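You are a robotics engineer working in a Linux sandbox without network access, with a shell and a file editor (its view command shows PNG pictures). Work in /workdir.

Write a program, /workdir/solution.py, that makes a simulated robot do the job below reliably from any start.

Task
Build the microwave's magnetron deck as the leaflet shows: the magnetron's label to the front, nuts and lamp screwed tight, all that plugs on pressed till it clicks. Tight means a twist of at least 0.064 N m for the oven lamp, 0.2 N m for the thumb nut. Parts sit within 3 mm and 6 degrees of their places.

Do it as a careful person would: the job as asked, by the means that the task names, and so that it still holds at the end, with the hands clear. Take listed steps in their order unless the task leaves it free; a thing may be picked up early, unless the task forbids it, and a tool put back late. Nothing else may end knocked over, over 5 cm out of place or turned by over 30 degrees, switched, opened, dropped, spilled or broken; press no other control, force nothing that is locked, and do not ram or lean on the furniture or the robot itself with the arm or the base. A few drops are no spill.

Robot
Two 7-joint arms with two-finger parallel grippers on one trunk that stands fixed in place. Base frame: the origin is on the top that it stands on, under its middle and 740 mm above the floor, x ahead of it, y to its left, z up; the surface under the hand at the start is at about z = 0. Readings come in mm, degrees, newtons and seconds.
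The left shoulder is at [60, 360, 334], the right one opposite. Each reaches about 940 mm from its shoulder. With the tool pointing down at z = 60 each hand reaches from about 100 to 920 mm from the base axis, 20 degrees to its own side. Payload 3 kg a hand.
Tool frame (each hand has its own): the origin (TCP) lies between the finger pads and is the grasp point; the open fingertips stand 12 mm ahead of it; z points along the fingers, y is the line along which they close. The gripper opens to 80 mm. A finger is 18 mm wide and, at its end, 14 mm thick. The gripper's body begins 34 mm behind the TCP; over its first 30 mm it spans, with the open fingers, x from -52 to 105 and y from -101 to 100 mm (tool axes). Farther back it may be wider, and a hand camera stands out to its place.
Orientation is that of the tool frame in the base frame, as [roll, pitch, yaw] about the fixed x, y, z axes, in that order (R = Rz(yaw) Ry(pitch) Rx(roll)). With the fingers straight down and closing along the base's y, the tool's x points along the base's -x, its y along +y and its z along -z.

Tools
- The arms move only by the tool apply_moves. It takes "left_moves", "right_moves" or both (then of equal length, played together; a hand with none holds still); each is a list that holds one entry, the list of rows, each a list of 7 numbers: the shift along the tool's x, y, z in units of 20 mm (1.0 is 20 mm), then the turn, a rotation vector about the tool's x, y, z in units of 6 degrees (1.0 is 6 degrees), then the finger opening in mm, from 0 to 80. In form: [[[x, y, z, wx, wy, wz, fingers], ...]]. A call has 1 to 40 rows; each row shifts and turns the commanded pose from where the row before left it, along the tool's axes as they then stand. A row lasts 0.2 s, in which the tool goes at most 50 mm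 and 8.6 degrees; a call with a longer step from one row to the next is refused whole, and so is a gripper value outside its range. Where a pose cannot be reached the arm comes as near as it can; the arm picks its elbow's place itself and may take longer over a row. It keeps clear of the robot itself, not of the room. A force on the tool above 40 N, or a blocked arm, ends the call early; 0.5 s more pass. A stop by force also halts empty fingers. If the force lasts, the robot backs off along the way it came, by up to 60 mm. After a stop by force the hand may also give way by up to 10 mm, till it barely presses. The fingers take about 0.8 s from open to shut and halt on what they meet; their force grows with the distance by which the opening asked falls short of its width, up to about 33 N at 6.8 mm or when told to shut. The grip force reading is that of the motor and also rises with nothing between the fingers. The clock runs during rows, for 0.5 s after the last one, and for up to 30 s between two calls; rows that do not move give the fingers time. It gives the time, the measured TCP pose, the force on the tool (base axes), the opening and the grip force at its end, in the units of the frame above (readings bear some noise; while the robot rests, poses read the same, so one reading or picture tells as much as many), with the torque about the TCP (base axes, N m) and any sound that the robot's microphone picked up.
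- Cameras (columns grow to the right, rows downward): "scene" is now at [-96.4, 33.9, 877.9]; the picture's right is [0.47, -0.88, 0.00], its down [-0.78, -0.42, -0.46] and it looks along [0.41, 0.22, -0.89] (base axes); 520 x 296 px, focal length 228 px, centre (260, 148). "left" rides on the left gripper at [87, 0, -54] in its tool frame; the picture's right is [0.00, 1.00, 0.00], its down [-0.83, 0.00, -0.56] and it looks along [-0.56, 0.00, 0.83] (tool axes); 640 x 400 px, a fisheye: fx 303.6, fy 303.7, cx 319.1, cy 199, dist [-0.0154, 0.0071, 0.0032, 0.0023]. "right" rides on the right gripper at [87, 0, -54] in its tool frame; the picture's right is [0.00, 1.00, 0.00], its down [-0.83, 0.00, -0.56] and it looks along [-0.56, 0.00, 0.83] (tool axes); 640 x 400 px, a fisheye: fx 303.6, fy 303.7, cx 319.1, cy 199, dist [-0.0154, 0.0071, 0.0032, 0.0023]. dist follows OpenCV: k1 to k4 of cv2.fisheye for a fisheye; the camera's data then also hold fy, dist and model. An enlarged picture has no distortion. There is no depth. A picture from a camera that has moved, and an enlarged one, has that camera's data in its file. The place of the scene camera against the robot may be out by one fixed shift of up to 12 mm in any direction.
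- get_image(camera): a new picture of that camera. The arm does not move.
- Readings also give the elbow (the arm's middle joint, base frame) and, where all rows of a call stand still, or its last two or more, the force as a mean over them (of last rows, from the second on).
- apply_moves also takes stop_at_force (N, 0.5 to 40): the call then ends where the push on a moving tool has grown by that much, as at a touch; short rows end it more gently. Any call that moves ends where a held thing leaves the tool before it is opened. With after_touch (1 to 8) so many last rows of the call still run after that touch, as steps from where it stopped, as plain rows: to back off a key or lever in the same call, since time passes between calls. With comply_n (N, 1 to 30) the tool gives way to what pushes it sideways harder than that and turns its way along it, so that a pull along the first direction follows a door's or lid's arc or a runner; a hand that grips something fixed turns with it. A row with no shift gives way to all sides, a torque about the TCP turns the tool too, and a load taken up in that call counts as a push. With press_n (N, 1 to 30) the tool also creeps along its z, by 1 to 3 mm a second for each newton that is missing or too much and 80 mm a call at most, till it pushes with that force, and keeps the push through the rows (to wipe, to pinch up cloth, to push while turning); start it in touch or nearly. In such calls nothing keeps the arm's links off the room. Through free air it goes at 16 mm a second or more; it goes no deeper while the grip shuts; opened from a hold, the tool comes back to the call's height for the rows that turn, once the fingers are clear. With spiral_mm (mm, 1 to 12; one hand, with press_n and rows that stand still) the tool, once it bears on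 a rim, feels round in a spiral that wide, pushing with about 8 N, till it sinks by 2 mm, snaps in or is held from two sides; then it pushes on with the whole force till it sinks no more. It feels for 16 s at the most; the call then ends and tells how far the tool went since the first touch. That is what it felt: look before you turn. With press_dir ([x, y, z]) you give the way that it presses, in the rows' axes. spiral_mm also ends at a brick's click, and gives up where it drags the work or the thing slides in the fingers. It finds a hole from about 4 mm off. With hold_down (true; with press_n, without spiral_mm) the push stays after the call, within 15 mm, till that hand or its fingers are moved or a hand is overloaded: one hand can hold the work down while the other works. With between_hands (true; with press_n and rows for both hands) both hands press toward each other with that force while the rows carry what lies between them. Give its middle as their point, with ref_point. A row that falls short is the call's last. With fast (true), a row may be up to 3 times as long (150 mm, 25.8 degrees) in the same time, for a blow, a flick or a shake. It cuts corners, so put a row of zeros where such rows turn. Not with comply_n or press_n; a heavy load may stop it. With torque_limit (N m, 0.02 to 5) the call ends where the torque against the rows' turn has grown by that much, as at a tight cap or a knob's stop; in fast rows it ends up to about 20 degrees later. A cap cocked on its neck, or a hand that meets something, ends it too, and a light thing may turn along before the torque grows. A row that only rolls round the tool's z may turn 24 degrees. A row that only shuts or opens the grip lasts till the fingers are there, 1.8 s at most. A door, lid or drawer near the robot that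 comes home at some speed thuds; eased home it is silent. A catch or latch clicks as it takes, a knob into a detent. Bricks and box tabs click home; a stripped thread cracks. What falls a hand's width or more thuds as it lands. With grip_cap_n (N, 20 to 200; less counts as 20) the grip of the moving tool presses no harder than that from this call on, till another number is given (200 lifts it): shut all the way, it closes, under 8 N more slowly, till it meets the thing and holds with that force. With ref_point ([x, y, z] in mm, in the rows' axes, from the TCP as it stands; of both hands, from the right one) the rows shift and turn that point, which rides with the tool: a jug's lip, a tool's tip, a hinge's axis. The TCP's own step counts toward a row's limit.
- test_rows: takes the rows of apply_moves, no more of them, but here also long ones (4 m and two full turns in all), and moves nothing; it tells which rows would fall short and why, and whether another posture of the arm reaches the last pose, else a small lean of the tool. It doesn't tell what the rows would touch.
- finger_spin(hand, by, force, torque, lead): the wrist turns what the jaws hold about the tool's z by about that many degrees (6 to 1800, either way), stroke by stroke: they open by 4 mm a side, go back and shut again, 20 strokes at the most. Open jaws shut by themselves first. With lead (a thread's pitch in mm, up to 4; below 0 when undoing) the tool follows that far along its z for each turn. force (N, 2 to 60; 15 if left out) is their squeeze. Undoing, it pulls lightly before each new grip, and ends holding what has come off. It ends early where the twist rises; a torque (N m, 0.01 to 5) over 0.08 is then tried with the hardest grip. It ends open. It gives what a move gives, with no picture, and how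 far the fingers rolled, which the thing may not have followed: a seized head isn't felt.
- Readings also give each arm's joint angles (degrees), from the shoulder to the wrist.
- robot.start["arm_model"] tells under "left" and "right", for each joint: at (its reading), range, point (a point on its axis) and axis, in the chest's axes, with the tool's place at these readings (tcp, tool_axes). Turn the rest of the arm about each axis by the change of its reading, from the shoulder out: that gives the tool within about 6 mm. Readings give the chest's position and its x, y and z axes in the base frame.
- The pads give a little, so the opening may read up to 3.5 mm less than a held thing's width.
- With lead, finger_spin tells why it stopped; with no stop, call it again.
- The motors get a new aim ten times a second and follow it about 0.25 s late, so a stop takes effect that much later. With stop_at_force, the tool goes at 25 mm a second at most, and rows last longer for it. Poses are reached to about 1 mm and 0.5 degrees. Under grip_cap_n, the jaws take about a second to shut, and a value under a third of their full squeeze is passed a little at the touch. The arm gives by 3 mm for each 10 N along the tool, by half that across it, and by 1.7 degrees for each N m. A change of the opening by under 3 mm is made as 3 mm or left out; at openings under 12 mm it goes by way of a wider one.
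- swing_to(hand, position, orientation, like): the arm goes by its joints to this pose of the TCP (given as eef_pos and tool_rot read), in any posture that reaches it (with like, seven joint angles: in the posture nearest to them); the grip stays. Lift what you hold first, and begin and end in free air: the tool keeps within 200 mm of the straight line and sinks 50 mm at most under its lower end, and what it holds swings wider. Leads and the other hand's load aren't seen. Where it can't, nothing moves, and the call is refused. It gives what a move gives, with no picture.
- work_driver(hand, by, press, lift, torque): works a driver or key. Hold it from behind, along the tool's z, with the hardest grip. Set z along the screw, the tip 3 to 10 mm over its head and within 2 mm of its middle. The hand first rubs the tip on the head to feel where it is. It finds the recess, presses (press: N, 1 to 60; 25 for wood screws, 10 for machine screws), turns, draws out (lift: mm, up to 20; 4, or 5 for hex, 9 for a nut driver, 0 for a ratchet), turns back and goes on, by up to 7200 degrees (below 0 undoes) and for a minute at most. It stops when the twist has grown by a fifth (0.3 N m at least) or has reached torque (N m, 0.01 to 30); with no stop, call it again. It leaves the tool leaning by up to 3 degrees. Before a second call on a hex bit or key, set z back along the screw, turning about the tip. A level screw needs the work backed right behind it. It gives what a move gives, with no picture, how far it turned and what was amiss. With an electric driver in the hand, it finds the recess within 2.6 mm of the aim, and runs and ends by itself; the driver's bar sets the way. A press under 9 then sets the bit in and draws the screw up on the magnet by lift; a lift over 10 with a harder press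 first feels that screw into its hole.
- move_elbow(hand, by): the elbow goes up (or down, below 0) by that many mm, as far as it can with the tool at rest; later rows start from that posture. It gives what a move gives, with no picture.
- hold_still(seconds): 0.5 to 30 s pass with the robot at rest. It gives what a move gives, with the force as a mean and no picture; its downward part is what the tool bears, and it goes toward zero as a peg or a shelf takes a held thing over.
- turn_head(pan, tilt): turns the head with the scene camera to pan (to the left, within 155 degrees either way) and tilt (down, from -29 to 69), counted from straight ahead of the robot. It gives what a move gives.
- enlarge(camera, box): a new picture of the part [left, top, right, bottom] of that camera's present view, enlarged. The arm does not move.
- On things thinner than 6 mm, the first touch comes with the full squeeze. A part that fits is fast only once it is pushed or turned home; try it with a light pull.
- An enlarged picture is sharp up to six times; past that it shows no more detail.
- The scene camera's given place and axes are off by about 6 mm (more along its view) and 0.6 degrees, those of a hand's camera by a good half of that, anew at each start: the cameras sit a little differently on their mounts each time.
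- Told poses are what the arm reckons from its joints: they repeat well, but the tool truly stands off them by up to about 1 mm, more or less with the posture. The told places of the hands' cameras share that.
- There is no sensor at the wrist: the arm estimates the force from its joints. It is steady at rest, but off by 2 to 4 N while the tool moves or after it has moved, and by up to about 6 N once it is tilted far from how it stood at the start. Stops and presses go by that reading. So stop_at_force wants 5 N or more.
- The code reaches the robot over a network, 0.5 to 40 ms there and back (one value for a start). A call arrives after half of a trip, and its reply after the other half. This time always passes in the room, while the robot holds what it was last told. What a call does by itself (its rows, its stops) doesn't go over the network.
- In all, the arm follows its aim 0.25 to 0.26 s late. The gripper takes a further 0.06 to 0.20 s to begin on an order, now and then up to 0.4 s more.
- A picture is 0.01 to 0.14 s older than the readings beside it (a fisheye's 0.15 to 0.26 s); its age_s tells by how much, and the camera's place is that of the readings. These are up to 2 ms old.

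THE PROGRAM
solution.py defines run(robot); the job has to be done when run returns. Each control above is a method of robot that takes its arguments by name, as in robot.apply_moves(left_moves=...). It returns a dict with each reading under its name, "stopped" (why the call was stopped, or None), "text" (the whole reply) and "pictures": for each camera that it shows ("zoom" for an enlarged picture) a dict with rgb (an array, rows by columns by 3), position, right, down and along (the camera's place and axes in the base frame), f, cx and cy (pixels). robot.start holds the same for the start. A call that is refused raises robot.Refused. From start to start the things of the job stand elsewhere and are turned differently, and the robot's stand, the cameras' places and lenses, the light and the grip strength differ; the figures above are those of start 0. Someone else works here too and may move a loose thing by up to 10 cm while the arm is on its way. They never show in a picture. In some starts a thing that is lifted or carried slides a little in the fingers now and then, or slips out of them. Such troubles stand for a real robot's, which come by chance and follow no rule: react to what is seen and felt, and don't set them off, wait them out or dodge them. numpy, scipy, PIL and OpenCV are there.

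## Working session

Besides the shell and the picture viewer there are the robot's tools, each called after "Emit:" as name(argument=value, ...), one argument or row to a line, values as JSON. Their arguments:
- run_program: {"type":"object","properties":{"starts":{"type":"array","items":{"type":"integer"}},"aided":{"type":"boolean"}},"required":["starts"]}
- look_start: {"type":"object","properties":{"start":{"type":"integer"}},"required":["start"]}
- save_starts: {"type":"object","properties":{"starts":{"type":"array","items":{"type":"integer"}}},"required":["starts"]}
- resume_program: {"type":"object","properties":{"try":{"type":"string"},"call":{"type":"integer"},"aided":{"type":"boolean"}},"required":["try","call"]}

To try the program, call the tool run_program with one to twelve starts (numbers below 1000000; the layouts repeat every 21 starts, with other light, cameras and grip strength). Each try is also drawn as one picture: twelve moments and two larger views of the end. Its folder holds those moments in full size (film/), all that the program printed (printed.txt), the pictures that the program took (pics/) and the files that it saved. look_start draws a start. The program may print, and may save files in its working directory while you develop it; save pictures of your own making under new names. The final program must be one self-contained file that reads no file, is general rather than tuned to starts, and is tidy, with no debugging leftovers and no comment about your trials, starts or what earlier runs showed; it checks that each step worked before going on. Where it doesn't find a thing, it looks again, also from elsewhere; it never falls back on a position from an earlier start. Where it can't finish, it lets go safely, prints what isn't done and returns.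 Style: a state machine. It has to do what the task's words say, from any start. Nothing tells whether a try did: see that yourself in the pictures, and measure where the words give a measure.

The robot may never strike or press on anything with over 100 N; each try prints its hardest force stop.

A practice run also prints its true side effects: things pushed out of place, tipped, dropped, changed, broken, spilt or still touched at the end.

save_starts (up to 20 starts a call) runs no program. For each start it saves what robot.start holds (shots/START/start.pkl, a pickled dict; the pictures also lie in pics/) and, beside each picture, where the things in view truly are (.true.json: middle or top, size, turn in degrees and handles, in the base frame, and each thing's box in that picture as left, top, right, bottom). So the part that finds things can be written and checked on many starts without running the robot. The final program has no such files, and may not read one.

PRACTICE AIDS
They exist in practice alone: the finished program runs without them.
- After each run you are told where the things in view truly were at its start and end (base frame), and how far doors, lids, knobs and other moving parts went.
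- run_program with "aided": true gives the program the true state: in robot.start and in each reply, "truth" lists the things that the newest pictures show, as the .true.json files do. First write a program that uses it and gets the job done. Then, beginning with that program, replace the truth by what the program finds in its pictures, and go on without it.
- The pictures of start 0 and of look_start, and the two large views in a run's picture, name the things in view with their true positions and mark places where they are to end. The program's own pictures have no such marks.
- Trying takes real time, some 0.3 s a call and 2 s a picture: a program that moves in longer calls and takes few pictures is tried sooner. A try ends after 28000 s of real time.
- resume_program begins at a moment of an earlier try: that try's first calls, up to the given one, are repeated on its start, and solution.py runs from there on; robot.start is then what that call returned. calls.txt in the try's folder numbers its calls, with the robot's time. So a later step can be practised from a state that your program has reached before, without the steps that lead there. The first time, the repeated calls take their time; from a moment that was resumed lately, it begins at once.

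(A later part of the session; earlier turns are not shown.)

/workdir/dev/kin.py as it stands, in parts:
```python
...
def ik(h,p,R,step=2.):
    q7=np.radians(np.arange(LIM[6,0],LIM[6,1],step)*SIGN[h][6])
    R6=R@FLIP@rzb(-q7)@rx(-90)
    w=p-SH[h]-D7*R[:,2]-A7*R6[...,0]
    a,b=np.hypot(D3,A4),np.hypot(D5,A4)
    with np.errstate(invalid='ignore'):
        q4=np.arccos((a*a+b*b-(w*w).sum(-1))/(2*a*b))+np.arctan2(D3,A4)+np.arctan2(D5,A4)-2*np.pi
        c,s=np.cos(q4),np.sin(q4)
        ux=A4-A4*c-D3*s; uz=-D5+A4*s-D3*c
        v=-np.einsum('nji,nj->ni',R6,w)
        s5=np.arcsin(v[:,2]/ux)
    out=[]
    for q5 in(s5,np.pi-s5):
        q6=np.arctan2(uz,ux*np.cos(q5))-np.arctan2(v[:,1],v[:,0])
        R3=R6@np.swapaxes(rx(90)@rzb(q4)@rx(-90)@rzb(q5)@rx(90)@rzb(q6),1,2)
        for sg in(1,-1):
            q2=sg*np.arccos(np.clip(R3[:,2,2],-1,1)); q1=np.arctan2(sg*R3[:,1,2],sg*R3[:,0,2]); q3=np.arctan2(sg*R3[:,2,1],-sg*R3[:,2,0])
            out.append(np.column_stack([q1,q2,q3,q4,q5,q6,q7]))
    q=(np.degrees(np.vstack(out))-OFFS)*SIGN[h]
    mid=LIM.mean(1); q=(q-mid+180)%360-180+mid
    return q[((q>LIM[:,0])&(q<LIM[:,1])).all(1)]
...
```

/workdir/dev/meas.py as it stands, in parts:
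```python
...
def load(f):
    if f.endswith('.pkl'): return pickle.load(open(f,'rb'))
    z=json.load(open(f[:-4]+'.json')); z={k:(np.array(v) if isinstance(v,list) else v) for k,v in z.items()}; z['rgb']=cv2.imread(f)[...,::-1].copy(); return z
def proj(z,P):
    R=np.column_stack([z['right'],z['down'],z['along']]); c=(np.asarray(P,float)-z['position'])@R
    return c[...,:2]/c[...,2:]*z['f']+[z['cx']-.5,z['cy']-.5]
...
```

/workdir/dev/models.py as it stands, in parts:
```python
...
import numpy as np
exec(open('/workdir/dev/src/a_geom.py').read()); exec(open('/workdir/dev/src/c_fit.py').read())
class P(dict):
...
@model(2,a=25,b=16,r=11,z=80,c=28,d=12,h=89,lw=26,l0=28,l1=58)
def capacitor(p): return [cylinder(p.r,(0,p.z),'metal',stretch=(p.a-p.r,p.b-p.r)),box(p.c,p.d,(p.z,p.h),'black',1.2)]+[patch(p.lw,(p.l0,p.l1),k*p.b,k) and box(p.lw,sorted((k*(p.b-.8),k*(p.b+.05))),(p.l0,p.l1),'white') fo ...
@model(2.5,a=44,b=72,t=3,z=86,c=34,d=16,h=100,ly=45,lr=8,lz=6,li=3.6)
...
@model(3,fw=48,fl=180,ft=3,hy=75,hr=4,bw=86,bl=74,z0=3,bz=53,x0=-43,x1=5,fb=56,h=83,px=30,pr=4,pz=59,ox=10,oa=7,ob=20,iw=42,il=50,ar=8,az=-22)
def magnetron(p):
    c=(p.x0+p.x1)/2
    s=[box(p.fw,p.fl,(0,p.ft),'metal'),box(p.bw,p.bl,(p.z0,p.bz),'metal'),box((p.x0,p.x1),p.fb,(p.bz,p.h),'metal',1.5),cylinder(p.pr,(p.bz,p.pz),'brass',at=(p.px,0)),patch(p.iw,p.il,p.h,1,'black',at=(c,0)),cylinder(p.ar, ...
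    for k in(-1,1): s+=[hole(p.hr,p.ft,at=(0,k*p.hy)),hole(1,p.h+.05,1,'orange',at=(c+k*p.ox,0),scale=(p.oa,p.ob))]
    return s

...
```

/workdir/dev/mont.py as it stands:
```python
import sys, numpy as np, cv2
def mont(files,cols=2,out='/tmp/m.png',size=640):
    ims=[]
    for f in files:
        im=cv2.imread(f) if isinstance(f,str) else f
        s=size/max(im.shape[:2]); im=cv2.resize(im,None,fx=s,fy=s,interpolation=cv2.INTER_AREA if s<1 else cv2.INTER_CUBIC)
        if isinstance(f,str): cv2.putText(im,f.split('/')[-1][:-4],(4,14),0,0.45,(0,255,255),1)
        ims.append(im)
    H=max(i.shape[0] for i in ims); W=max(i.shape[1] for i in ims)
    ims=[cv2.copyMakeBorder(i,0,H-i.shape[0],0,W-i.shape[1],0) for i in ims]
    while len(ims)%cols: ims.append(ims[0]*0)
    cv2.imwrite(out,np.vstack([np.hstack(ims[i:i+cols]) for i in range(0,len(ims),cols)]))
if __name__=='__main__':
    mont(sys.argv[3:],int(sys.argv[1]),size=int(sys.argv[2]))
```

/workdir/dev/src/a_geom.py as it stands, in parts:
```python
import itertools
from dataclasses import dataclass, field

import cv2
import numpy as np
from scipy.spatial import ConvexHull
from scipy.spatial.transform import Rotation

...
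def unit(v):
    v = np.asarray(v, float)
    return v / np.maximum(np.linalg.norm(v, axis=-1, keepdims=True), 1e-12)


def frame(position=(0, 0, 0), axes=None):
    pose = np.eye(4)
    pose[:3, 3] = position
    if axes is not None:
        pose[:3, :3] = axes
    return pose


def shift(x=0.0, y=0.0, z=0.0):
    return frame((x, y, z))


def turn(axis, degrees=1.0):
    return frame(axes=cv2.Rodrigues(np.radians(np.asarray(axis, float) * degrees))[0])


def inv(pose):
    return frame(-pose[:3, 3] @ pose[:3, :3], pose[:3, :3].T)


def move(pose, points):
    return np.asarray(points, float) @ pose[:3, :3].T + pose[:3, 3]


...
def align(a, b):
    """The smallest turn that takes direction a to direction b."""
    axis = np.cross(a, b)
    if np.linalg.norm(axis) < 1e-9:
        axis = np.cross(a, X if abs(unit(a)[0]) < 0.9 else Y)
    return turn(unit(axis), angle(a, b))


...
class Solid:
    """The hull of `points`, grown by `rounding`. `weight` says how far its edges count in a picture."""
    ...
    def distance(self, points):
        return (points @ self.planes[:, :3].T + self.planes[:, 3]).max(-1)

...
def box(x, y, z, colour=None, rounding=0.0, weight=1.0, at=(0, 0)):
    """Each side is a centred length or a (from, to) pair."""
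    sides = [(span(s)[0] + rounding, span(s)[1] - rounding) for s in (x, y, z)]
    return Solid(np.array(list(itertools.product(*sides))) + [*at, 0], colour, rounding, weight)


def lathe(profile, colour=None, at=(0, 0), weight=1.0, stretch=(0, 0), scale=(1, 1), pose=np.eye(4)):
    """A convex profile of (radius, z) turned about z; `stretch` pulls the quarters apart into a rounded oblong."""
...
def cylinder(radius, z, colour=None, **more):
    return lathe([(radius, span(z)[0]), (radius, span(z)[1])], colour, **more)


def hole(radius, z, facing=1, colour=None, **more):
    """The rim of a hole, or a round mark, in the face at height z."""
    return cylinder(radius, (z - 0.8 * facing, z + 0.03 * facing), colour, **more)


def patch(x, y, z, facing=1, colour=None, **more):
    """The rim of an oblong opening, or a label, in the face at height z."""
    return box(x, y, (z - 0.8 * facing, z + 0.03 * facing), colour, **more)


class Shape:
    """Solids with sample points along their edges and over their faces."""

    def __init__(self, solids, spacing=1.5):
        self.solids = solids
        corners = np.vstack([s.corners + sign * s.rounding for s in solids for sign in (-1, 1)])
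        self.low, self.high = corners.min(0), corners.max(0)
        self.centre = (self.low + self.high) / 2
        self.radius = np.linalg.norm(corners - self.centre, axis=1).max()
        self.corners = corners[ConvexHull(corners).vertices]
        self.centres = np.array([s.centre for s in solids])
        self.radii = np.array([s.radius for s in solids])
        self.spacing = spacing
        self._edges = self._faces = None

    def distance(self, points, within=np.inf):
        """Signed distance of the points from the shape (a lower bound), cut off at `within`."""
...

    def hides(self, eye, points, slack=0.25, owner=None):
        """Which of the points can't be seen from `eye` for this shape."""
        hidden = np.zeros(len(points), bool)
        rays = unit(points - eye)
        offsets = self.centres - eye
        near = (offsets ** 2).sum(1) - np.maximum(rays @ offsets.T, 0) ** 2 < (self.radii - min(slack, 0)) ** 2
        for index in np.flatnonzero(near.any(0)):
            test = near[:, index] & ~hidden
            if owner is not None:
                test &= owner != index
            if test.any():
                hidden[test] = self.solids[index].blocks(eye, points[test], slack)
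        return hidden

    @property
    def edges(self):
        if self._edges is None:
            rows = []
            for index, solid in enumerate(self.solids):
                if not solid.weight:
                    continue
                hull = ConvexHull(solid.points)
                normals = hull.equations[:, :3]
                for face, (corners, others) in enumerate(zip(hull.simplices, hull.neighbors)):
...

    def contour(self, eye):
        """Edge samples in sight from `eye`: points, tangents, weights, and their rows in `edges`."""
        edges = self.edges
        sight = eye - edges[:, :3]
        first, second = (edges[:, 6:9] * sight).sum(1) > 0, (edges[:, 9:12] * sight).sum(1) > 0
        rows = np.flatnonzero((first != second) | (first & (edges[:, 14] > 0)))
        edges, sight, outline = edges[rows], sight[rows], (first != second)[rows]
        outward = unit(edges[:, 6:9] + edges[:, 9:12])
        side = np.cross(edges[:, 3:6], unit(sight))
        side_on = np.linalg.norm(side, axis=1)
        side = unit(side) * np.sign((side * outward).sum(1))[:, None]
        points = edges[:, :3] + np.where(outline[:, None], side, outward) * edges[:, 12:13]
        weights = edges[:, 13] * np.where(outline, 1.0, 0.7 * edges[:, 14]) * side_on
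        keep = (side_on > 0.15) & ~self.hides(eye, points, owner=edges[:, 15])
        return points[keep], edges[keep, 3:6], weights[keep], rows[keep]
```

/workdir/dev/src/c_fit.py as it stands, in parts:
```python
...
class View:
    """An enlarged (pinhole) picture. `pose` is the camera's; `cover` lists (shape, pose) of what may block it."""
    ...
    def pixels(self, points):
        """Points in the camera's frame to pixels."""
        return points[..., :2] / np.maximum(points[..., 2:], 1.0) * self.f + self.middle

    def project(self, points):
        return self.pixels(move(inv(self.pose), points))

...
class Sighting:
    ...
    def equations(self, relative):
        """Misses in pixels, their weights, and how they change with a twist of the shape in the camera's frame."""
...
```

```bash
cd /workdir
cat > dev/src/b_shapes.py <<'E'
# ---------------------------------------------------------------------------
# The things of the job
# ---------------------------------------------------------------------------

BOTH = (-1, 1)
ROUND = 24


@dataclass(eq=False)
class Kind:
    """What is known of one kind of thing, in its own frame (z up as it is fitted).

    fold: how many equal turns about z leave it the same.  flips: it may also go in upside down.
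    downs: the directions that may point at the table when it lies loose.
    grips: (middle between the pads, closing axis, width, cost) of each way to hold it.
    """
    name: str
    shape: Shape
    fold: int = 1
    flips: bool = False
    downs: tuple = (-Z,)
    grips: tuple = ()
    axis: np.ndarray = field(default_factory=lambda: Z)

    def __post_init__(self):
        centre = self.shape.centre * (self.axis if self.fold > 1 else 1)
        turns = [turn(self.axis, 360 * k / self.fold) for k in range(self.fold)]
        if self.flips:
            turns += [spin @ frame(centre) @ turn(Y, 180) @ frame(-centre) for spin in turns]
        self.turns = np.array(turns)

    def resting(self, down):
        """Its pose on a level surface through the origin, with its middle over the origin."""
        pose = align(down, -Z)
        middle = move(pose, self.shape.centre)
        return shift(-middle[0], -middle[1], -self.shape.lowest(pose)) @ pose


def deck_solids():
    solids = [box(429.5, 199.5, (9, 12), 'metal', 0.8), box(420, 190, (0, 9), weight=0),
              box(79.4, 181, (12, 36), 'metal', 0.8, at=(-110, 0)),
              cylinder(12.5, (36, 39.2), 'metal', at=(-110, 0)), hole(10, 39.2, at=(-110, 0)),
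              cylinder(16, (12, 16), 'white', at=(-190, -50)), cylinder(12.9, (16, 32.1), 'white', at=(-190, -50)),
              hole(8.25, 32.1, at=(-190, -50)), patch(69.8, 21.7, 12, 1, 'yellow', at=(-18.2, -83.2)),
              box(57.7, 39.6, (12, 33.8), 'black', 0.3, at=(165, 60)), patch(52.2, 34, 33.8, at=(165, 60)),
              box(35.9, 35.9, (12, 23.9), 'black', 0.3, at=(165, -5)),
              box(49.7, 25.7, (12, 15.9), 'black', 0.3, at=(165, -66))]
    for side in BOTH:
        solids += [cylinder(8.1, (36, 40.5), 'metal', at=(-110, 75 * side)),
                   cylinder(3, (40.5, 58.6), 'metal', at=(-110, 75 * side)),
                   cylinder(3, (12, 27), 'metal', at=(-18, 45 * side)),
                   cylinder(3, (12, 44), 'metal', at=(65, 68 * side)),
                   patch(4, 9.2, 23.9, at=(165 + 7 * side, -5))]
        solids += [box(5.8, y, (15.9, 25.3), 'brass', at=(165 + 14.5 * side, -66)) for y in ((-8.3, -5.6), (5.6, 8.3))]
    return solids


def magnetron_solids():
    solids = [box(47.7, 179, (0, 2.6), 'metal'), box(85.6, 73.8, (2.6, 53), 'metal'),
              box((-42.8, 4.9), 56, (53, 83.7), 'metal', 1.5), cylinder(3.85, (53, 58.6), 'brass', at=(30, 0)),
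              patch(41.8, 49.6, 83.7, 1, 'black', at=(-19, 0)), cylinder(8, (-22, 0), weight=0)]
    for side in BOTH:
        solids += [hole(3.95, 2.6, at=(0, 75 * side)),
                   hole(1, 83.75, 1, 'orange', at=(-19 + 9.9 * side, 0), scale=(6.9, 19))]
    return solids


def motor_solids():
    solids = [box(31.7, 163.6, (0, 3.8), 'metal', 0.3), box(53.6, (-29.9, 12), (3.8, 33.5), 'iron'),
              cylinder(8.55, (33.5, 39.8), 'metal'), lathe([(3, 39.8), (3, 52.8), (2, 53.8)], 'metal'),
              box(37.8, (12, 29.3), (4.7, 32.4), 'orange', 4, weight=0.5)]
    for side in BOTH:
        solids += [hole(4, 3.8, at=(0, 68 * side)), box(8, (12, 29.9), (4, 33.8), 'white', 0.8, at=(23 * side, 0))]
    return solids


def duct_solids():
    solids = [box(43.8, 69.4, (83.2, 85.7), 'teal', 0.3), box(32, 16.1, (85.7, 99.7), 'teal', 1.8)]
    for side in BOTH:
        solids += [box(43.8, 2.5, (0, 83.2), 'teal', 0.3, at=(0, 33.45 * side)),
                   cylinder(8.55, (0, 7.9), 'teal', at=(0, 45 * side)), hole(3.5, 7.9, at=(0, 45 * side))]
    return solids


DECK = Kind('deck', Shape(deck_solids(), 3))
GROMMET = Kind('grommet', Shape([cylinder(9.48, (0, 12), 'black'), hole(3.5, 12, weight=0.5),
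                                 hole(3.5, 0, -1, weight=0.5)], 1),
               ROUND, True, (-Z, X), [((0, 0, 6), Y, 19, 0)])
GASKET = Kind('gasket', Shape([cylinder(20.85, (0, 4), 'brass'), hole(13.8, 4), hole(13.8, 0, -1)]),
              ROUND, True, (-Z,), [((0, 0, 2), Y, 41.5, 0)])
MAGNETRON = Kind('magnetron', Shape(magnetron_solids(), 3), 1, False, (-Z, X, -X),
                 [((-19, 0, 68), X, 48, 0), ((-4, 0, 44), Y, 74, 2), ((-10, 0, 68), Y, 56, 3)])
MOTOR = Kind('motor', Shape(motor_solids(), 2.5), 1, False, (-Z, X, -X), [((0, -2, 22), X, 54, 0)])
NUT = Kind('nut', Shape([cylinder(12.52, (5, 14.95), 'brass'), cylinder(8, (0, 5), 'brass'), hole(3.25, 14.95),
                         hole(3.25, 0, -1)], 1),
           ROUND, False, (-Z, Z, X), [((0, 0, 10), Y, 25.5, 0)])
LID = Kind('lid', Shape([box(55.8, 63.8, (0, 10.9), 'black', 0.6), box(16.2, 39.7, (10.9, 22.9), 'black', 1.8)], 2),
           2, False, (-Z, Z), [((0, 0, 17.5), X, 16, 0), ((0, 0, 17.5), Y, 40, 0.5), ((0, 0, 6), X, 56, 2)])
CUTOUT = Kind('cutout', Shape([cylinder(9.5, (0, 7.1), 'metal'), cylinder(9.5, (7.1, 22), 'orange'),
                               cylinder(2.8, (22, 25), 'black'), hole(5.3, 0, -1)], 1),
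              ROUND, False, (X, -Z), [((0, 0, 14), Y, 19, 0)])
DUCT = Kind('duct', Shape(duct_solids(), 2.5), 2, False, (-Z, X),
            [((0, 0, 93), Y, 16, 0), ((0, 0, 93), X, 32, 0.5), ((0, 0, 72), Y, 69.5, 3)])
WHEEL = Kind('wheel', Shape([cylinder(28, (0, 2), 'white'), cylinder(28, (26, 28), 'white'), hole(22.4, 28),
                             cylinder(27, (2, 26), 'white', weight=0.3)], 2),
             ROUND, False, (-Z, Z, X), [((0, 0, 20), Y, 55, 0)])
CAPACITOR = Kind('capacitor', Shape([cylinder(8, (0, 79.4), 'mirror', stretch=(16.4, 7.7)),
                                     cylinder(7.2, (79.3, 79.5), 'white', stretch=(16.4, 7.7), weight=0),
                                     box(27.8, 11.9, (79.4, 89.4), 'black', 1.2),
                                     *[box(24, 0.8, (28, 58), 'white', at=(0, 15.4 * side)) for side in BOTH]], 2),
                 2, False, (-Z, Y, X), [((0, 0, 66), Y, 32, 0), ((0, 0, 66), X, 50, 0.5)])
RELAY = Kind('relay', Shape([box(29.8, 27.6, (0, 31.9), 'yellow', 1.2),
                             *[box(1.2, 5.8, (-8, 0), 'brass', at=(7 * side, 0)) for side in BOTH]]),
             2, False, (Y, X, Z), [((0, 0, 19), X, 30, 0), ((0, 0, 19), Y, 28, 0)])
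FUSE = Kind('fuse', Shape([cylinder(5, z, colour, pose=turn(Y, 90)) for z, colour in
                           (((-18.65, -10.5), 'metal'), ((-10.5, 10.5), 'white'), ((10.5, 18.65), 'metal'))], 1),
            ROUND, True, (-Z,), [((0, 0, 0), Y, 10, 0)], X)
BOOT = Kind('boot', Shape([box(35.9, 20, (0, 9), 'red', 0.3), box(35.8, 19.8, (7, 18.7), 'red', 2)]),
            2, False, (-Z, Y, Z, X), [((0, 0, 11), Y, 20, 0), ((0, 0, 11), X, 36, 0.5)])
LAMP = Kind('lamp', Shape([lathe([(4, 0), (6.8, 3.5), (6.8, 18)], 'brass'),
                           lathe([(6.8, 18), (12.45, 25.8), (12.45, 44.5), (4, 54)], 'white')]),
            ROUND, False, (X, (1, 0, -0.24), -Z), [((0, 0, 37), Y, 25, 0)])

TRAYS = (
    Kind('lamp tray', Shape([box(269, 69.2, (0, 8), 'blue', 1), cylinder(11.8, (8, 22), 'blue', at=(-100, 0)),
                             cylinder(11.8, (8, 21.5), 'blue', at=(100, 0))], 3)),
    Kind('fuse tray', Shape([box(280.5, 69.2, (0, 8), 'blue', 1),
                             *[box(4, 28, (8, 18), 'blue', 0.5, at=(-110 + 12 * side, 0)) for side in BOTH],
                             *[box(6, 17.6, (8, 20.8), 'blue', 0.5, at=(-45 + 14.6 * side, 0)) for side in BOTH]], 3)),
    Kind('nut tray', Shape([box(180, 100, (0, 8), 'blue', 1),
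                            *[cylinder(2, (8, 13.5), 'blue', at=(x, 28 * side), weight=0)
                              for x in (-60, 0, 60) for side in BOTH]], 3), 2),
    Kind('magnetron stand', Shape([box(76, 116, (0, 8), 'blue', 1), box(70, 84, (8, 34), 'blue', weight=0)], 3), 2))
LEAFLET = Kind('leaflet', Shape([Solid([(x, y, z) for x in (-210, 210) for y, z in ((0, 0), (0, 4), (150, 264), (205, 0))],
                                       'white')], 6))
WALL = Kind('wall', Shape([box(3000, (0, 200), (0, 1500))], 200))
MAST = Kind('mast', Shape([cylinder(50, (0, 80)), box((-50, 95), 130, (75, 135)),
                           Solid([(x - 0.19 * z, y * (1 + z / 160), z) for x in (-30, 45) for y in (-30, 30)
                                  for z in (135, 950)])], 6))


@dataclass(eq=False)
class Thing:
    kind: Kind
    pose: np.ndarray

    @property
    def middle(self):
        return move(self.pose, self.kind.shape.centre)


E
python3 - <<'E'
import re
s=open('/workdir/dev/src/a_geom.py').read()
s=s.replace('''    def hides(self, eye''','''    def lowest(self, pose):
        return min(move(pose, solid.points)[:, 2].min() - solid.rounding for solid in self.solids)

    def hides(self, eye''')
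s=s.replace('''        self._edges = self._faces = None
''','')
s=s.replace("import itertools\nfrom dataclasses import dataclass, field\n","import itertools\nfrom dataclasses import dataclass, field\nfrom functools import cached_property\n")
a=s.index("    @property\n    def edges"); b=s.index("    def contour")
s=s[:a]+'''    @cached_property
    def edges(self):
        """Samples along the edges: place, direction, the two faces' normals, rounding, weight, crease, solid."""
        rows = []
        for index, solid in enumerate(self.solids):
            if not solid.weight:
                continue
            for a, b, first, second in hull_edges(solid.points):
                length = np.linalg.norm(b - a)
                count = max(1, round(length / self.spacing))
                weight = solid.weight * min(1.0, length / self.spacing)
                crease = (first @ second < 0.5) / (1 + 3 * solid.rounding)
                rest = [*((b - a) / length), *first, *second, solid.rounding, weight, crease, index]
                rows += [[*(a + (b - a) * (k + 0.5) / count), *rest] for k in range(count)]
        return np.array(rows)

    @cached_property
    def wires(self):
        """Points along the edges of the coarse solids, for clearances."""
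        return np.vstack([np.linspace(a, b, 2 + int(np.linalg.norm(b - a) / max(3.0, self.spacing)))
                          + unit(first + second) * solid.rounding
                          for solid in self.solids for a, b, first, second in hull_edges(solid.corners)])

    @cached_property
    def faces(self):
        """Points on the outer surface: positions, normals, and the index of the solid of each."""
        random = np.random.default_rng(0)
        cell = (1.6 * self.spacing) ** 2
        rows = []
        for index, solid in enumerate(self.solids):
            hull = ConvexHull(solid.points)
            triangles = solid.points[hull.simplices]
            areas = np.linalg.norm(np.cross(*(triangles[:, 1:] - triangles[:, :1]).swapaxes(0, 1)), axis=1) / 2
            picked = np.searchsorted(np.cumsum(areas), np.arange(0.5, areas.sum() / cell) * cell)
            normals = hull.equations[picked, :3]
            points = np.einsum('nk,nkj->nj', random.dirichlet([1, 1, 1], len(picked)), triangles[picked])
            rows.append(np.column_stack([points + normals * solid.rounding, normals, np.full(len(picked), index)]))
        rows = np.vstack(rows)
        probes = rows[:, :3] + rows[:, 3:6] * 0.01
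        buried = np.any([(s.distance(probes) < 0) & (rows[:, 6] != i) for i, s in enumerate(self.solids)], axis=0)
        rows = random.permutation(rows[~buried])
        return rows[:, :3], rows[:, 3:6], rows[:, 6].astype(int)

'''+s[b:]
s=s.replace('''class Shape:''','''def hull_edges(points):
    """The edges of the points' hull: both ends, and the normals of the two faces that meet there."""
    hull = ConvexHull(points)
    normals = hull.equations[:, :3]
    return [(*points[np.delete(corners, k)], normals[face], normals[other])
            for face, (corners, others) in enumerate(zip(hull.simplices, hull.neighbors))
            for k, other in enumerate(others) if other > face and normals[face] @ normals[other] < 0.99999]


class Shape:''')
open('/workdir/dev/a_geom_old.py','w').write(open('/workdir/dev/src/a_geom.py').read())
open('/workdir/dev/c_fit_old.py','w').write(open('/workdir/dev/src/c_fit.py').read())
open('/workdir/dev/src/a_geom.py','w').write(s+'\n\n')
m=open('/workdir/dev/models.py').read().replace('src/a_geom.py','a_geom_old.py').replace('src/c_fit.py','c_fit_old.py'); open('/workdir/dev/models.py','w').write(m)
E
cat > dev/src/d_arm.py <<'E'
# ---------------------------------------------------------------------------
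# The arms: kinematics and bulk
# ---------------------------------------------------------------------------

UPPER_ARM, ELBOW, FOREARM, WRIST, REACH = 316.0, 82.5, 384.0, 88.0, 207.0
LINKS = ((0, 0, 0), (0, -90, 0), (0, 90, UPPER_ARM), (ELBOW, 90, 0), (-ELBOW, -90, FOREARM), (0, 90, 0),
         (WRIST, 90, REACH))
JOINT_ZEROS = np.array([0, 0, 0, 0, 0, 180.0, 0])
JOINT_SENSES = {'left': np.array([-1, 1, -1, -1, -1, -1, -1]), 'right': np.array([1, 1, 1, -1, 1, -1, 1])}
HALF_TURN = np.diag([-1.0, -1.0, 1.0])
TWISTS = {degrees: turn(X, degrees)[:3, :3] for degrees in (-90, 0, 90)}

# Balls that cover the arm: link (-1 is the foot, 6 the tool), middle in that link's frame, radius.
ARM_BALLS = np.array([
    (-1, -85, 0, -290, 80), (-1, -5, 45, -310, 62), (-1, -5, -45, -310, 62), (-1, 0, 0, -250, 74),
    (0, 0, 0, -170, 64), (0, 0, -35, -85, 66), (0, 0, -65, 0, 68), (1, 0, 0, 0, 62), (1, 0, 0, 65, 68),
    (1, 0, -80, 35, 66), (2, 0, 0, -160, 62), (2, 0, 0, -95, 62), (2, 45, 35, -40, 62),
    (3, 0, 0, -52, 64), (3, 0, 0, 52, 64), (3, -50, 45, 30, 62), (4, 0, 0, -275, 62), (4, 0, 15, -215, 60),
    (4, 0, 62, -160, 42), (4, 0, 85, -110, 38), (4, 0, 88, -55, 44), (4, 0, 72, 0, 58),
    (5, 0, 0, -5, 54), (5, 88, 28, 0, 56), (5, 88, -25, 0, 54), (6, 0, 0, -128, 52), (6, 55, 0, -125, 38),
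    (6, -55, 0, -125, 38), (6, 95, 0, -64, 28), (6, 55, 0, -82, 26), (6, -38, 0, -60, 28),
    *[(6, 0, y, z, 32) for y in (-80, -40, 0, 40, 80) for z in (-55, -86)],
    *[(6, 0, y, -8, 23) for y in (-48, -24, 0, 24, 48)]], float)
FOOT, TRUNK, FOREARM_BALLS, OUTER_ARM, HAND_BALLS = slice(0, 5), slice(0, 13), slice(16, 20), slice(19, None), slice(28, None)


def about_z(radians):
    cosine, sine = np.cos(radians), np.sin(radians)
    axes = np.zeros(np.shape(radians) + (3, 3))
    axes[..., 0, 0], axes[..., 0, 1], axes[..., 1, 0], axes[..., 1, 1], axes[..., 2, 2] = cosine, -sine, sine, cosine, 1
    return axes


class Arm:
    """Joint angles are in degrees, as the robot reads them."""

    def __init__(self, side, limits):
        self.shoulder = np.array([60.0, 360.0 if side == 'left' else -360.0, 334.0])
        self.senses = JOINT_SENSES[side]
        self.low, self.high = np.array(limits, float).T

    def links(self, joints):
        """Origins and axes of the foot and the seven links; the last is the tool."""
        joints = np.radians(np.asarray(joints, float) * self.senses + JOINT_ZEROS)
        origins = [np.broadcast_to(self.shoulder, joints.shape[:-1] + (3,))]
        axes = [np.broadcast_to(np.eye(3), joints.shape[:-1] + (3, 3))]
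        for index, (sideways, degrees, along) in enumerate(LINKS):
            turned = axes[-1] @ TWISTS[degrees] @ about_z(joints[..., index])
            origins.append(origins[-1] + axes[-1][..., 0] * sideways + turned[..., 2] * along)
            axes.append(turned)
        axes[-1] = axes[-1] @ HALF_TURN
        return np.stack(origins, -2), np.stack(axes, -3)

    def tool(self, joints):
        origins, axes = self.links(joints)
        return frame(origins[-1], axes[-1])

    def balls(self, joints, table):
        origins, axes = self.links(joints)
        link = table[:, 0].astype(int) + 1
        return origins[..., link, :] + (axes[..., link, :, :] @ table[:, 1:4, None])[..., 0]

    def postures(self, pose, step=3.0):
        """The joint angles that reach the pose, for the last joint in steps over its range."""
        last = np.radians(np.arange(self.low[6], self.high[6], step) * self.senses[6])
        sixth_axes = pose[:3, :3] @ HALF_TURN @ about_z(-last) @ TWISTS[-90]
        wrist = pose[:3, 3] - self.shoulder - REACH * pose[:3, 2] - WRIST * sixth_axes[..., 0]
        upper, lower = np.hypot(UPPER_ARM, ELBOW), np.hypot(FOREARM, ELBOW)
        found = []
        with np.errstate(invalid='ignore'):
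            fourth = (np.arccos((upper ** 2 + lower ** 2 - (wrist ** 2).sum(-1)) / (2 * upper * lower))
                      + np.arctan2(UPPER_ARM, ELBOW) + np.arctan2(FOREARM, ELBOW) - 2 * np.pi)
            across = ELBOW - ELBOW * np.cos(fourth) - UPPER_ARM * np.sin(fourth)
            along = ELBOW * np.sin(fourth) - UPPER_ARM * np.cos(fourth) - FOREARM
            back = -np.einsum('nji,nj->ni', sixth_axes, wrist)
            lean = np.arcsin(back[:, 2] / across)
            for fifth in (lean, np.pi - lean):
                sixth = np.arctan2(along, across * np.cos(fifth)) - np.arctan2(back[:, 1], back[:, 0])
                outer = TWISTS[90] @ about_z(fourth) @ TWISTS[-90] @ about_z(fifth) @ TWISTS[90] @ about_z(sixth)
                inner = sixth_axes @ outer.swapaxes(1, 2)
                for sign in BOTH:
                    found.append(np.column_stack([np.arctan2(sign * inner[:, 1, 2], sign * inner[:, 0, 2]),
                                                  sign * np.arccos(np.clip(inner[:, 2, 2], -1, 1)),
                                                  np.arctan2(sign * inner[:, 2, 1], -sign * inner[:, 2, 0]),
                                                  fourth, fifth, sixth, last]))
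            middle = (self.low + self.high) / 2
            joints = ((np.degrees(np.vstack(found)) - JOINT_ZEROS) * self.senses - middle + 180) % 360 - 180 + middle
            return joints[self.margin(joints) > 3]

    def margin(self, joints):
        return np.minimum(joints - self.low, self.high - joints).min(-1)

    def strain(self, joints):
        """How awkward a posture is: near a joint's end, stretched out, or with the arm wrung."""
        room = np.minimum(joints - self.low, self.high - joints)
        return (4 * np.exp(-room / 7).sum(-1) + 4 * np.exp((28 - joints[..., 3]) / 10)
                + ((joints[..., [0, 2, 4]] / [110, 130, 90]) ** 2).sum(-1))

    def nearest(self, pose, joints):
        """The posture for this pose that follows on from `joints`, or None."""
        found = self.postures(pose, 1.5)
        if not len(found):
            return None
        return found[np.argmin(((found - joints) ** 2).sum(1) + 30 * self.strain(found))]


CAMERA = frame((87, 0, -54), np.column_stack([Y, np.cross(unit((-0.5612, 0, 0.8277)), Y), unit((-0.5612, 0, 0.8277))]))
TIP = 12.25


def gripper_boxes(opening):
    """Low and high corners of the boxes that make up the gripper, in the tool's frame."""
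    boxes = [((-21, -102, -107), (21, 102, -34)), ((-53, -17, -80), (-20, 17, -42)), ((74, -14, -81), (112, 14, -46)),
             ((20, -10, -100), (80, 10, -64)), ((-88, -50, -160), (88, 50, -107))]
    for half, inner, outer, back, front in ((6.4, 0, 14.4, 0, TIP), (8.8, 0, 14.4, -5.5, 9.8), (9.3, 8.4, 19, -11, -5.5),
                                            (10, 11, 22.6, -17, -11), (10.5, 12.5, 26, -34, -17)):
        boxes += [((-half, opening / 2 + inner, back), (half, opening / 2 + outer, front)),
                  ((-half, -opening / 2 - outer, back), (half, -opening / 2 - inner, front))]
    return np.array(boxes, float)


def finger_shape(opening):
    solids = []
    outline = [(x * side, z) for side in BOTH for x, z in ((8.8, -5.5), (8.8, 9.3), (6.3, 11.8))]
    for side in BOTH:
        for colour, inner, outer in (('black', 0, 9.5), ('metal', 9.5, 14.35)):
            solids.append(Solid([(x, side * (opening / 2 + y), z) for x, z in outline for y in (inner, outer)], colour))
        sections = ((8.8, 8.4, 16, -5.5), (10.5, 18.5, 26, -23), (10.5, 12.5, 26, -34))
        solids.append(Solid([(x * k, side * (opening / 2 + y), z) for x, *ys, z in sections for y in ys for k in BOTH],
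                            weight=0))
    return Shape(solids + [box(40, 202, (-105, -34), weight=0)], 0.7)


# ---------------------------------------------------------------------------
# What stands in the way
# ---------------------------------------------------------------------------

def box_distance(offsets):
    """Signed distance from a box, given how far a point lies outside its sides along each axis."""
    outside = np.maximum(offsets, 0)
    return np.sqrt(np.einsum('...k,...k', outside, outside)) + np.minimum(offsets.max(-1), 0)


class Room:
    """The things as rough boxes, and the other arm, against which a whole arm with its load is checked."""

    def __init__(self, things, hand, other, load=None):
        self.arm = hand.arm
        self.table = ARM_BALLS if load is None else np.vstack([ARM_BALLS, [(6, *point, 6) for point in load]])
        self.radii = self.table[:, 4]
        blocks = [(thing.pose @ pose, half) for thing in things for pose, half in thing.kind.shape.blocks]
        self.axes = np.hstack([pose[:3, :3] for pose, _ in blocks]).astype(np.float32)
        self.centres = np.concatenate([pose[:3, 3] @ pose[:3, :3] for pose, _ in blocks]).astype(np.float32)
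        self.halves = np.concatenate([half for _, half in blocks]).astype(np.float32)
        self.other = other.arm.balls(other.joints, ARM_BALLS)

    def clearance(self, joints, with_hand=True):
        """The least room around the arm, for each posture."""
        centres = self.arm.balls(np.atleast_2d(joints), self.table)

        def between(part, others, radii):
            own = centres[:, part]
            squares = (own ** 2).sum(-1)[..., None] + (others ** 2).sum(-1)[..., None, :] - 2 * own @ others.swapaxes(-1, -2)
            return (np.sqrt(np.maximum(squares, 0)) - self.radii[part, None] - radii).min((1, 2))

        moving = slice(TRUNK.stop - 3, None if with_hand else HAND_BALLS.start - 3)
        offsets = np.abs(centres[:, moving].astype(np.float32) @ self.axes - self.centres) - self.halves
        things = box_distance(offsets.reshape(*offsets.shape[:2], -1, 3)).min(-1)
        return np.min([(np.minimum(things, centres[:, moving, 2]) - self.radii[moving]).min(1),
                       between(slice(FOOT.stop, None), self.other, ARM_BALLS[:, 4]),
                       between(OUTER_ARM, centres[:, TRUNK], self.radii[TRUNK]) + 10,
                       between(HAND_BALLS, centres[:, FOREARM_BALLS], self.radii[FOREARM_BALLS]) + 20], axis=0)

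    def passes(self, start, end, margin):
        """Whether the straight way between two postures keeps the margin, or what its ends have of it."""
        count = 3 + int((np.abs(end - start) @ [8, 8, 6, 6, 3, 3, 1.5]) / 25)
        room = self.clearance(np.linspace(start, end, count))
        steps = np.arange(count)
        return bool((room >= np.minimum(margin, np.minimum(room[0] + 2 * steps, room[-1] + 2 * steps[::-1])) - 1).all())

    def route(self, start, end, margin, random):
        """Postures by way of which the arm gets from start to end, or None."""
        if self.passes(start, end, margin):
            return [end]
        raised = np.array([0, -25, 0, 130, 0, 75, 0])
        for spread in (20, 45, 70):
            stops = start + (end - start) * random.uniform(-0.1, 1.1, (400, 1))
            stops += (raised - stops) * [0, 1, 1, 1, 1, 1, 0] * random.uniform(0, spread / 60, (400, 1))
            stops += random.normal(0, spread, (400, 7)) * random.uniform(0.1, 0.8, (400, 1))
            stops = stops[self.arm.margin(stops) > 6]
            stops = np.vstack([start, end, stops[self.clearance(stops) > margin + 5][:120]])
            lengths = np.linalg.norm((stops[:, None] - stops) * [1.5, 1.5, 1.2, 1.2, 0.8, 0.8, 0.4], axis=2) + 15
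            lengths[0, 1] = lengths[1, 0] = np.inf
            proven = set()
            for _ in range(250):
                before = dijkstra(lengths, indices=1, return_predecessors=True)[1]
                if before[0] < 0:
                    break
                way = [0]
                while way[-1] != 1:
                    way.append(before[way[-1]])
                for a, b in itertools.pairwise(way):
                    if (a, b) not in proven and not self.passes(stops[a], stops[b], margin):
                        lengths[a, b] = lengths[b, a] = np.inf
                        break
                    proven.add((a, b))
                else:
                    return list(stops[way[1:]])
        return None


class Spot:
    """The things around one place in their true shapes, against which the gripper is checked."""

    def __init__(self, things, centre):
        points, planes = [np.zeros((1, 3))], [np.array([[0, 0, 1.0, 0]])]
        for thing in things:
            shape, local = thing.kind.shape, move(inv(thing.pose), centre)
            near = [s for s in shape.solids if s.distance(local) < 220]
            planes += [solid.planes @ inv(thing.pose) for solid in near]
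            if near:
                points.append(move(thing.pose, shape.wires[np.linalg.norm(shape.wires - local, axis=1) < 230]))
        self.points = np.vstack(points).astype(np.float32)
        self.planes = np.vstack(planes).astype(np.float32)
        self.firsts = np.cumsum([0] + [len(p) for p in planes[:-1]])

    def clearance(self, pose, opening, cap=12.0):
        """The room around the fingers, and around the rest of the gripper."""
        boxes = gripper_boxes(opening)
        corners = move(pose, np.where(CORNER_SIGNS, boxes[:, :1], boxes[:, 1:]).reshape(-1, 3)).astype(np.float32)
        room = np.maximum.reduceat(corners @ self.planes[:, :3].T + self.planes[:, 3], self.firsts, axis=1)
        room = np.minimum(room.reshape(len(boxes), -1).min(1), cap)
        if room.min() > 0:
            local = move(inv(pose).astype(np.float32), self.points)
            for group in (slice(0, 5), slice(5, None)):
                low, high = boxes[group, 0], boxes[group, 1]
                near = local[((local > low.min(0) - cap) & (local < high.max(0) + cap)).all(1)][:, None]
                room[group] = np.minimum(room[group], box_distance(np.maximum(low - near, near - high)).min(0, initial=cap))
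        return room[5:].min(), room[:5].min()


CORNER_SIGNS = np.array(list(itertools.product((False, True), repeat=3)))


E
python3 - <<'E'
s=open('/workdir/dev/src/a_geom.py').read()
s=s.replace("from scipy.spatial import ConvexHull\n","from scipy.sparse.csgraph import dijkstra\nfrom scipy.spatial import ConvexHull\n")
s=s.replace("def __init__(self, solids, spacing=1.5):","def __init__(self, solids, spacing=1.5, blocks=None):")
s=s.replace("        self.spacing = spacing\n","        self.spacing = spacing\n        self.blocks = blocks or [(frame(self.centre), self.high - self.centre)]\n")
s=s.replace('"""Solids with sample points along their edges and over their faces."""','"""Solids with sample points along their edges and over their faces. `blocks` are rough boxes around them."""')
open('/workdir/dev/src/a_geom.py','w').write(s)
s=open('/workdir/dev/src/b_shapes.py').read()
a=s.index("LEAFLET ="); b=s.index("\n\n@dataclass(eq=False)\nclass Thing")
s=s[:a]+'''LEAFLET = Kind('leaflet', Shape(
    [Solid([(x, y, z) for x in (-210, 210) for y, z in ((0, 0), (0, 4), (150, 264), (205, 0))], 'white')], 6,
    [(turn(X, -30) @ shift(0, 90, 150), np.array([212, 94, 156]))]))
WALL = Kind('wall', Shape([box(3000, (0, 200), (0, 1500))], 200))
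MAST = Kind('mast', Shape(
    [cylinder(50, (0, 80)), box((-50, 95), 120, (75, 135)),
     Solid([(x - 0.19 * z, y * (1 + z / 250), z) for x in (-30, 45) for y in (-25, 25) for z in (135, 950)])], 6,
    [(shift(20, 0, 68), np.array([75, 60, 68])), (turn(Y, -11) @ shift(5, 0, 540), np.array([40, 70, 440]))]))
'''+s[b:]
open('/workdir/dev/src/b_shapes.py','w').write(s)
E
echo >> dev/src/c_fit.py; echo >> dev/src/c_fit.py
cat > dev/lib.py <<'E'
"""loads all pieces of the solution into this module (with true file names in tracebacks)"""
import os,glob as _g
os.environ.setdefault('OMP_NUM_THREADS','1'); os.environ.setdefault('OPENBLAS_NUM_THREADS','1')
for _f in sorted(_g.glob('/workdir/dev/src/*.py')): exec(compile(open(_f).read(),_f,'exec'))
E
cd dev; cat > /tmp/t.py <<'E'
import sys,time; sys.path.insert(0,'/workdir/dev'); t=time.time()
from lib import *
print(time.time()-t)
import pickle,kin
from mont import mont
ims=[]
def over(v,st):
    im=v.rgb[...,::-1].copy()
    for h in('left','right'):
        a=Arm(h,kin.LIM); c=a.balls(np.array(st[h+'_joint angles']),ARM_BALLS); cc=move(inv(v.pose),c)
        for p,r in zip(cc,ARM_BALLS[:,4]):
            if p[2]>r*2.5:
                d=unit(p); u=unit(np.cross(d,X)); w=np.cross(d,u); th=np.linspace(0,6.283,40)[:,None]
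                cv2.polylines(im,[v.pixels(p+r*(u*np.cos(th)+w*np.sin(th))).astype(np.int32)],True,(0,0,255),1,cv2.LINE_AA)
    for q in v.project(MAST.shape.wires): cv2.circle(im,tuple(q.astype(int)),0,(0,255,0))
    return im
for n in('mastleft','mastright'):
    z=pickle.load(open(f'/workdir/runs/009_start8/{n}.pkl','rb')); ims.append(over(View(z),z['state']))
for s in(1,5):
    d=pickle.load(open(f'/workdir/shots/{s}/start.pkl','rb')); z=dict(d['pictures']['scene']); z['rgb']=cv2.resize(z['rgb'],None,fx=2,fy=2); z['f']*=2; z['cx']*=2; z['cy']*=2; ims.append(over(View(z),d))
mont(ims,2,size=800)
print(d.keys()); print(d['arm_model']['left'].keys())
E
python3 /tmp/t.py
```

```text
0.29172658920288086
dict_keys(['stopped', 'text', 'time_s', 'left_eef_pos', 'left_tool_rot', 'left_force', 'left_torque', 'left_opening', 'left_gripper_force', 'left_joint angles', 'left_elbow', 'right_eef_pos', 'right_tool_rot', 'right_force', 'right_torque', 'right_opening', 'right_gripper_force', 'right_joint angles', 'right_elbow', 'chest position', 'chest axes', 'head pan, tilt', 'pictures', 'arm_model'])
dict_keys(['at', 'range', 'point', 'axis', 'slides', 'tcp', 'tool_axes'])
```

View /tmp/m.png

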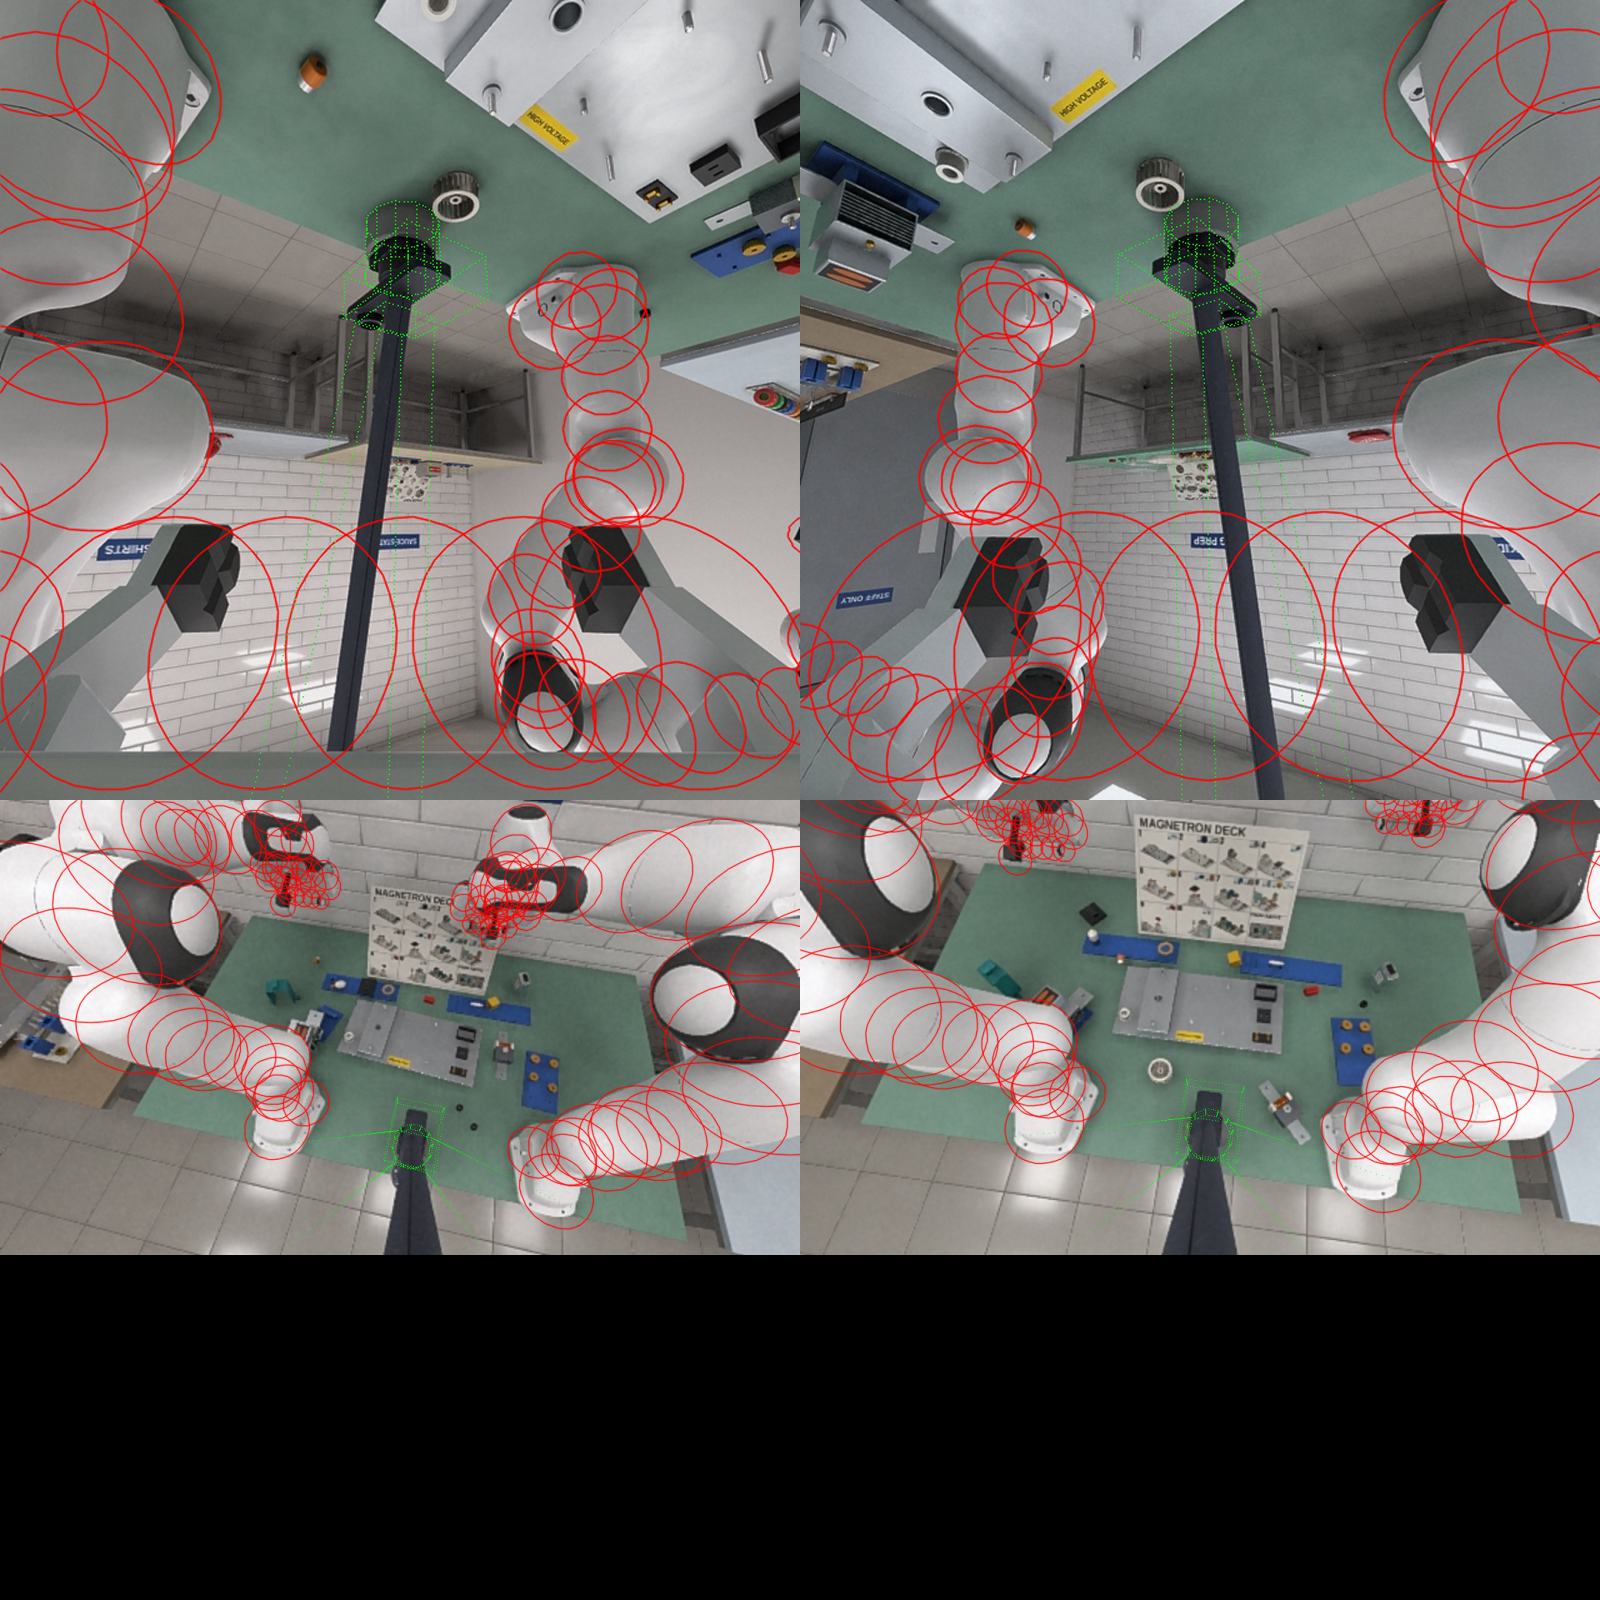

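```bash
cd /workdir/dev; python3 - <<'E'
from meas import *
from mont import mont
R='../runs/009_start8/'
L=lambda n:load(R+n+'.pkl')
ims=[]
for n in('mastleft','mastright'):
    z=L(n); c=proj(z,[10,0,80]); x,y=int(c[0]),int(c[1]); print(n,x-75,y-75)
    im=cv2.resize(z['rgb'][y-75:y+75,x-75:x+75,::-1],None,fx=5,fy=5,interpolation=cv2.INTER_CUBIC); im=(255*(im/255.)**.55).astype(np.uint8)
    for P in ([92,35,125],[92,-35,125],[92,35,105],[92,-35,105],[-100,35,125],[-100,-35,125]):
        q=(proj(z,P)-[x-75,y-75]+.5)*5; cv2.circle(im,tuple(q.astype(int)),3,(0,0,255),-1)
    ims.append(im)
mont(ims,2,size=750)
E
```

```text
mastleft 250 144
mastright 243 142
```

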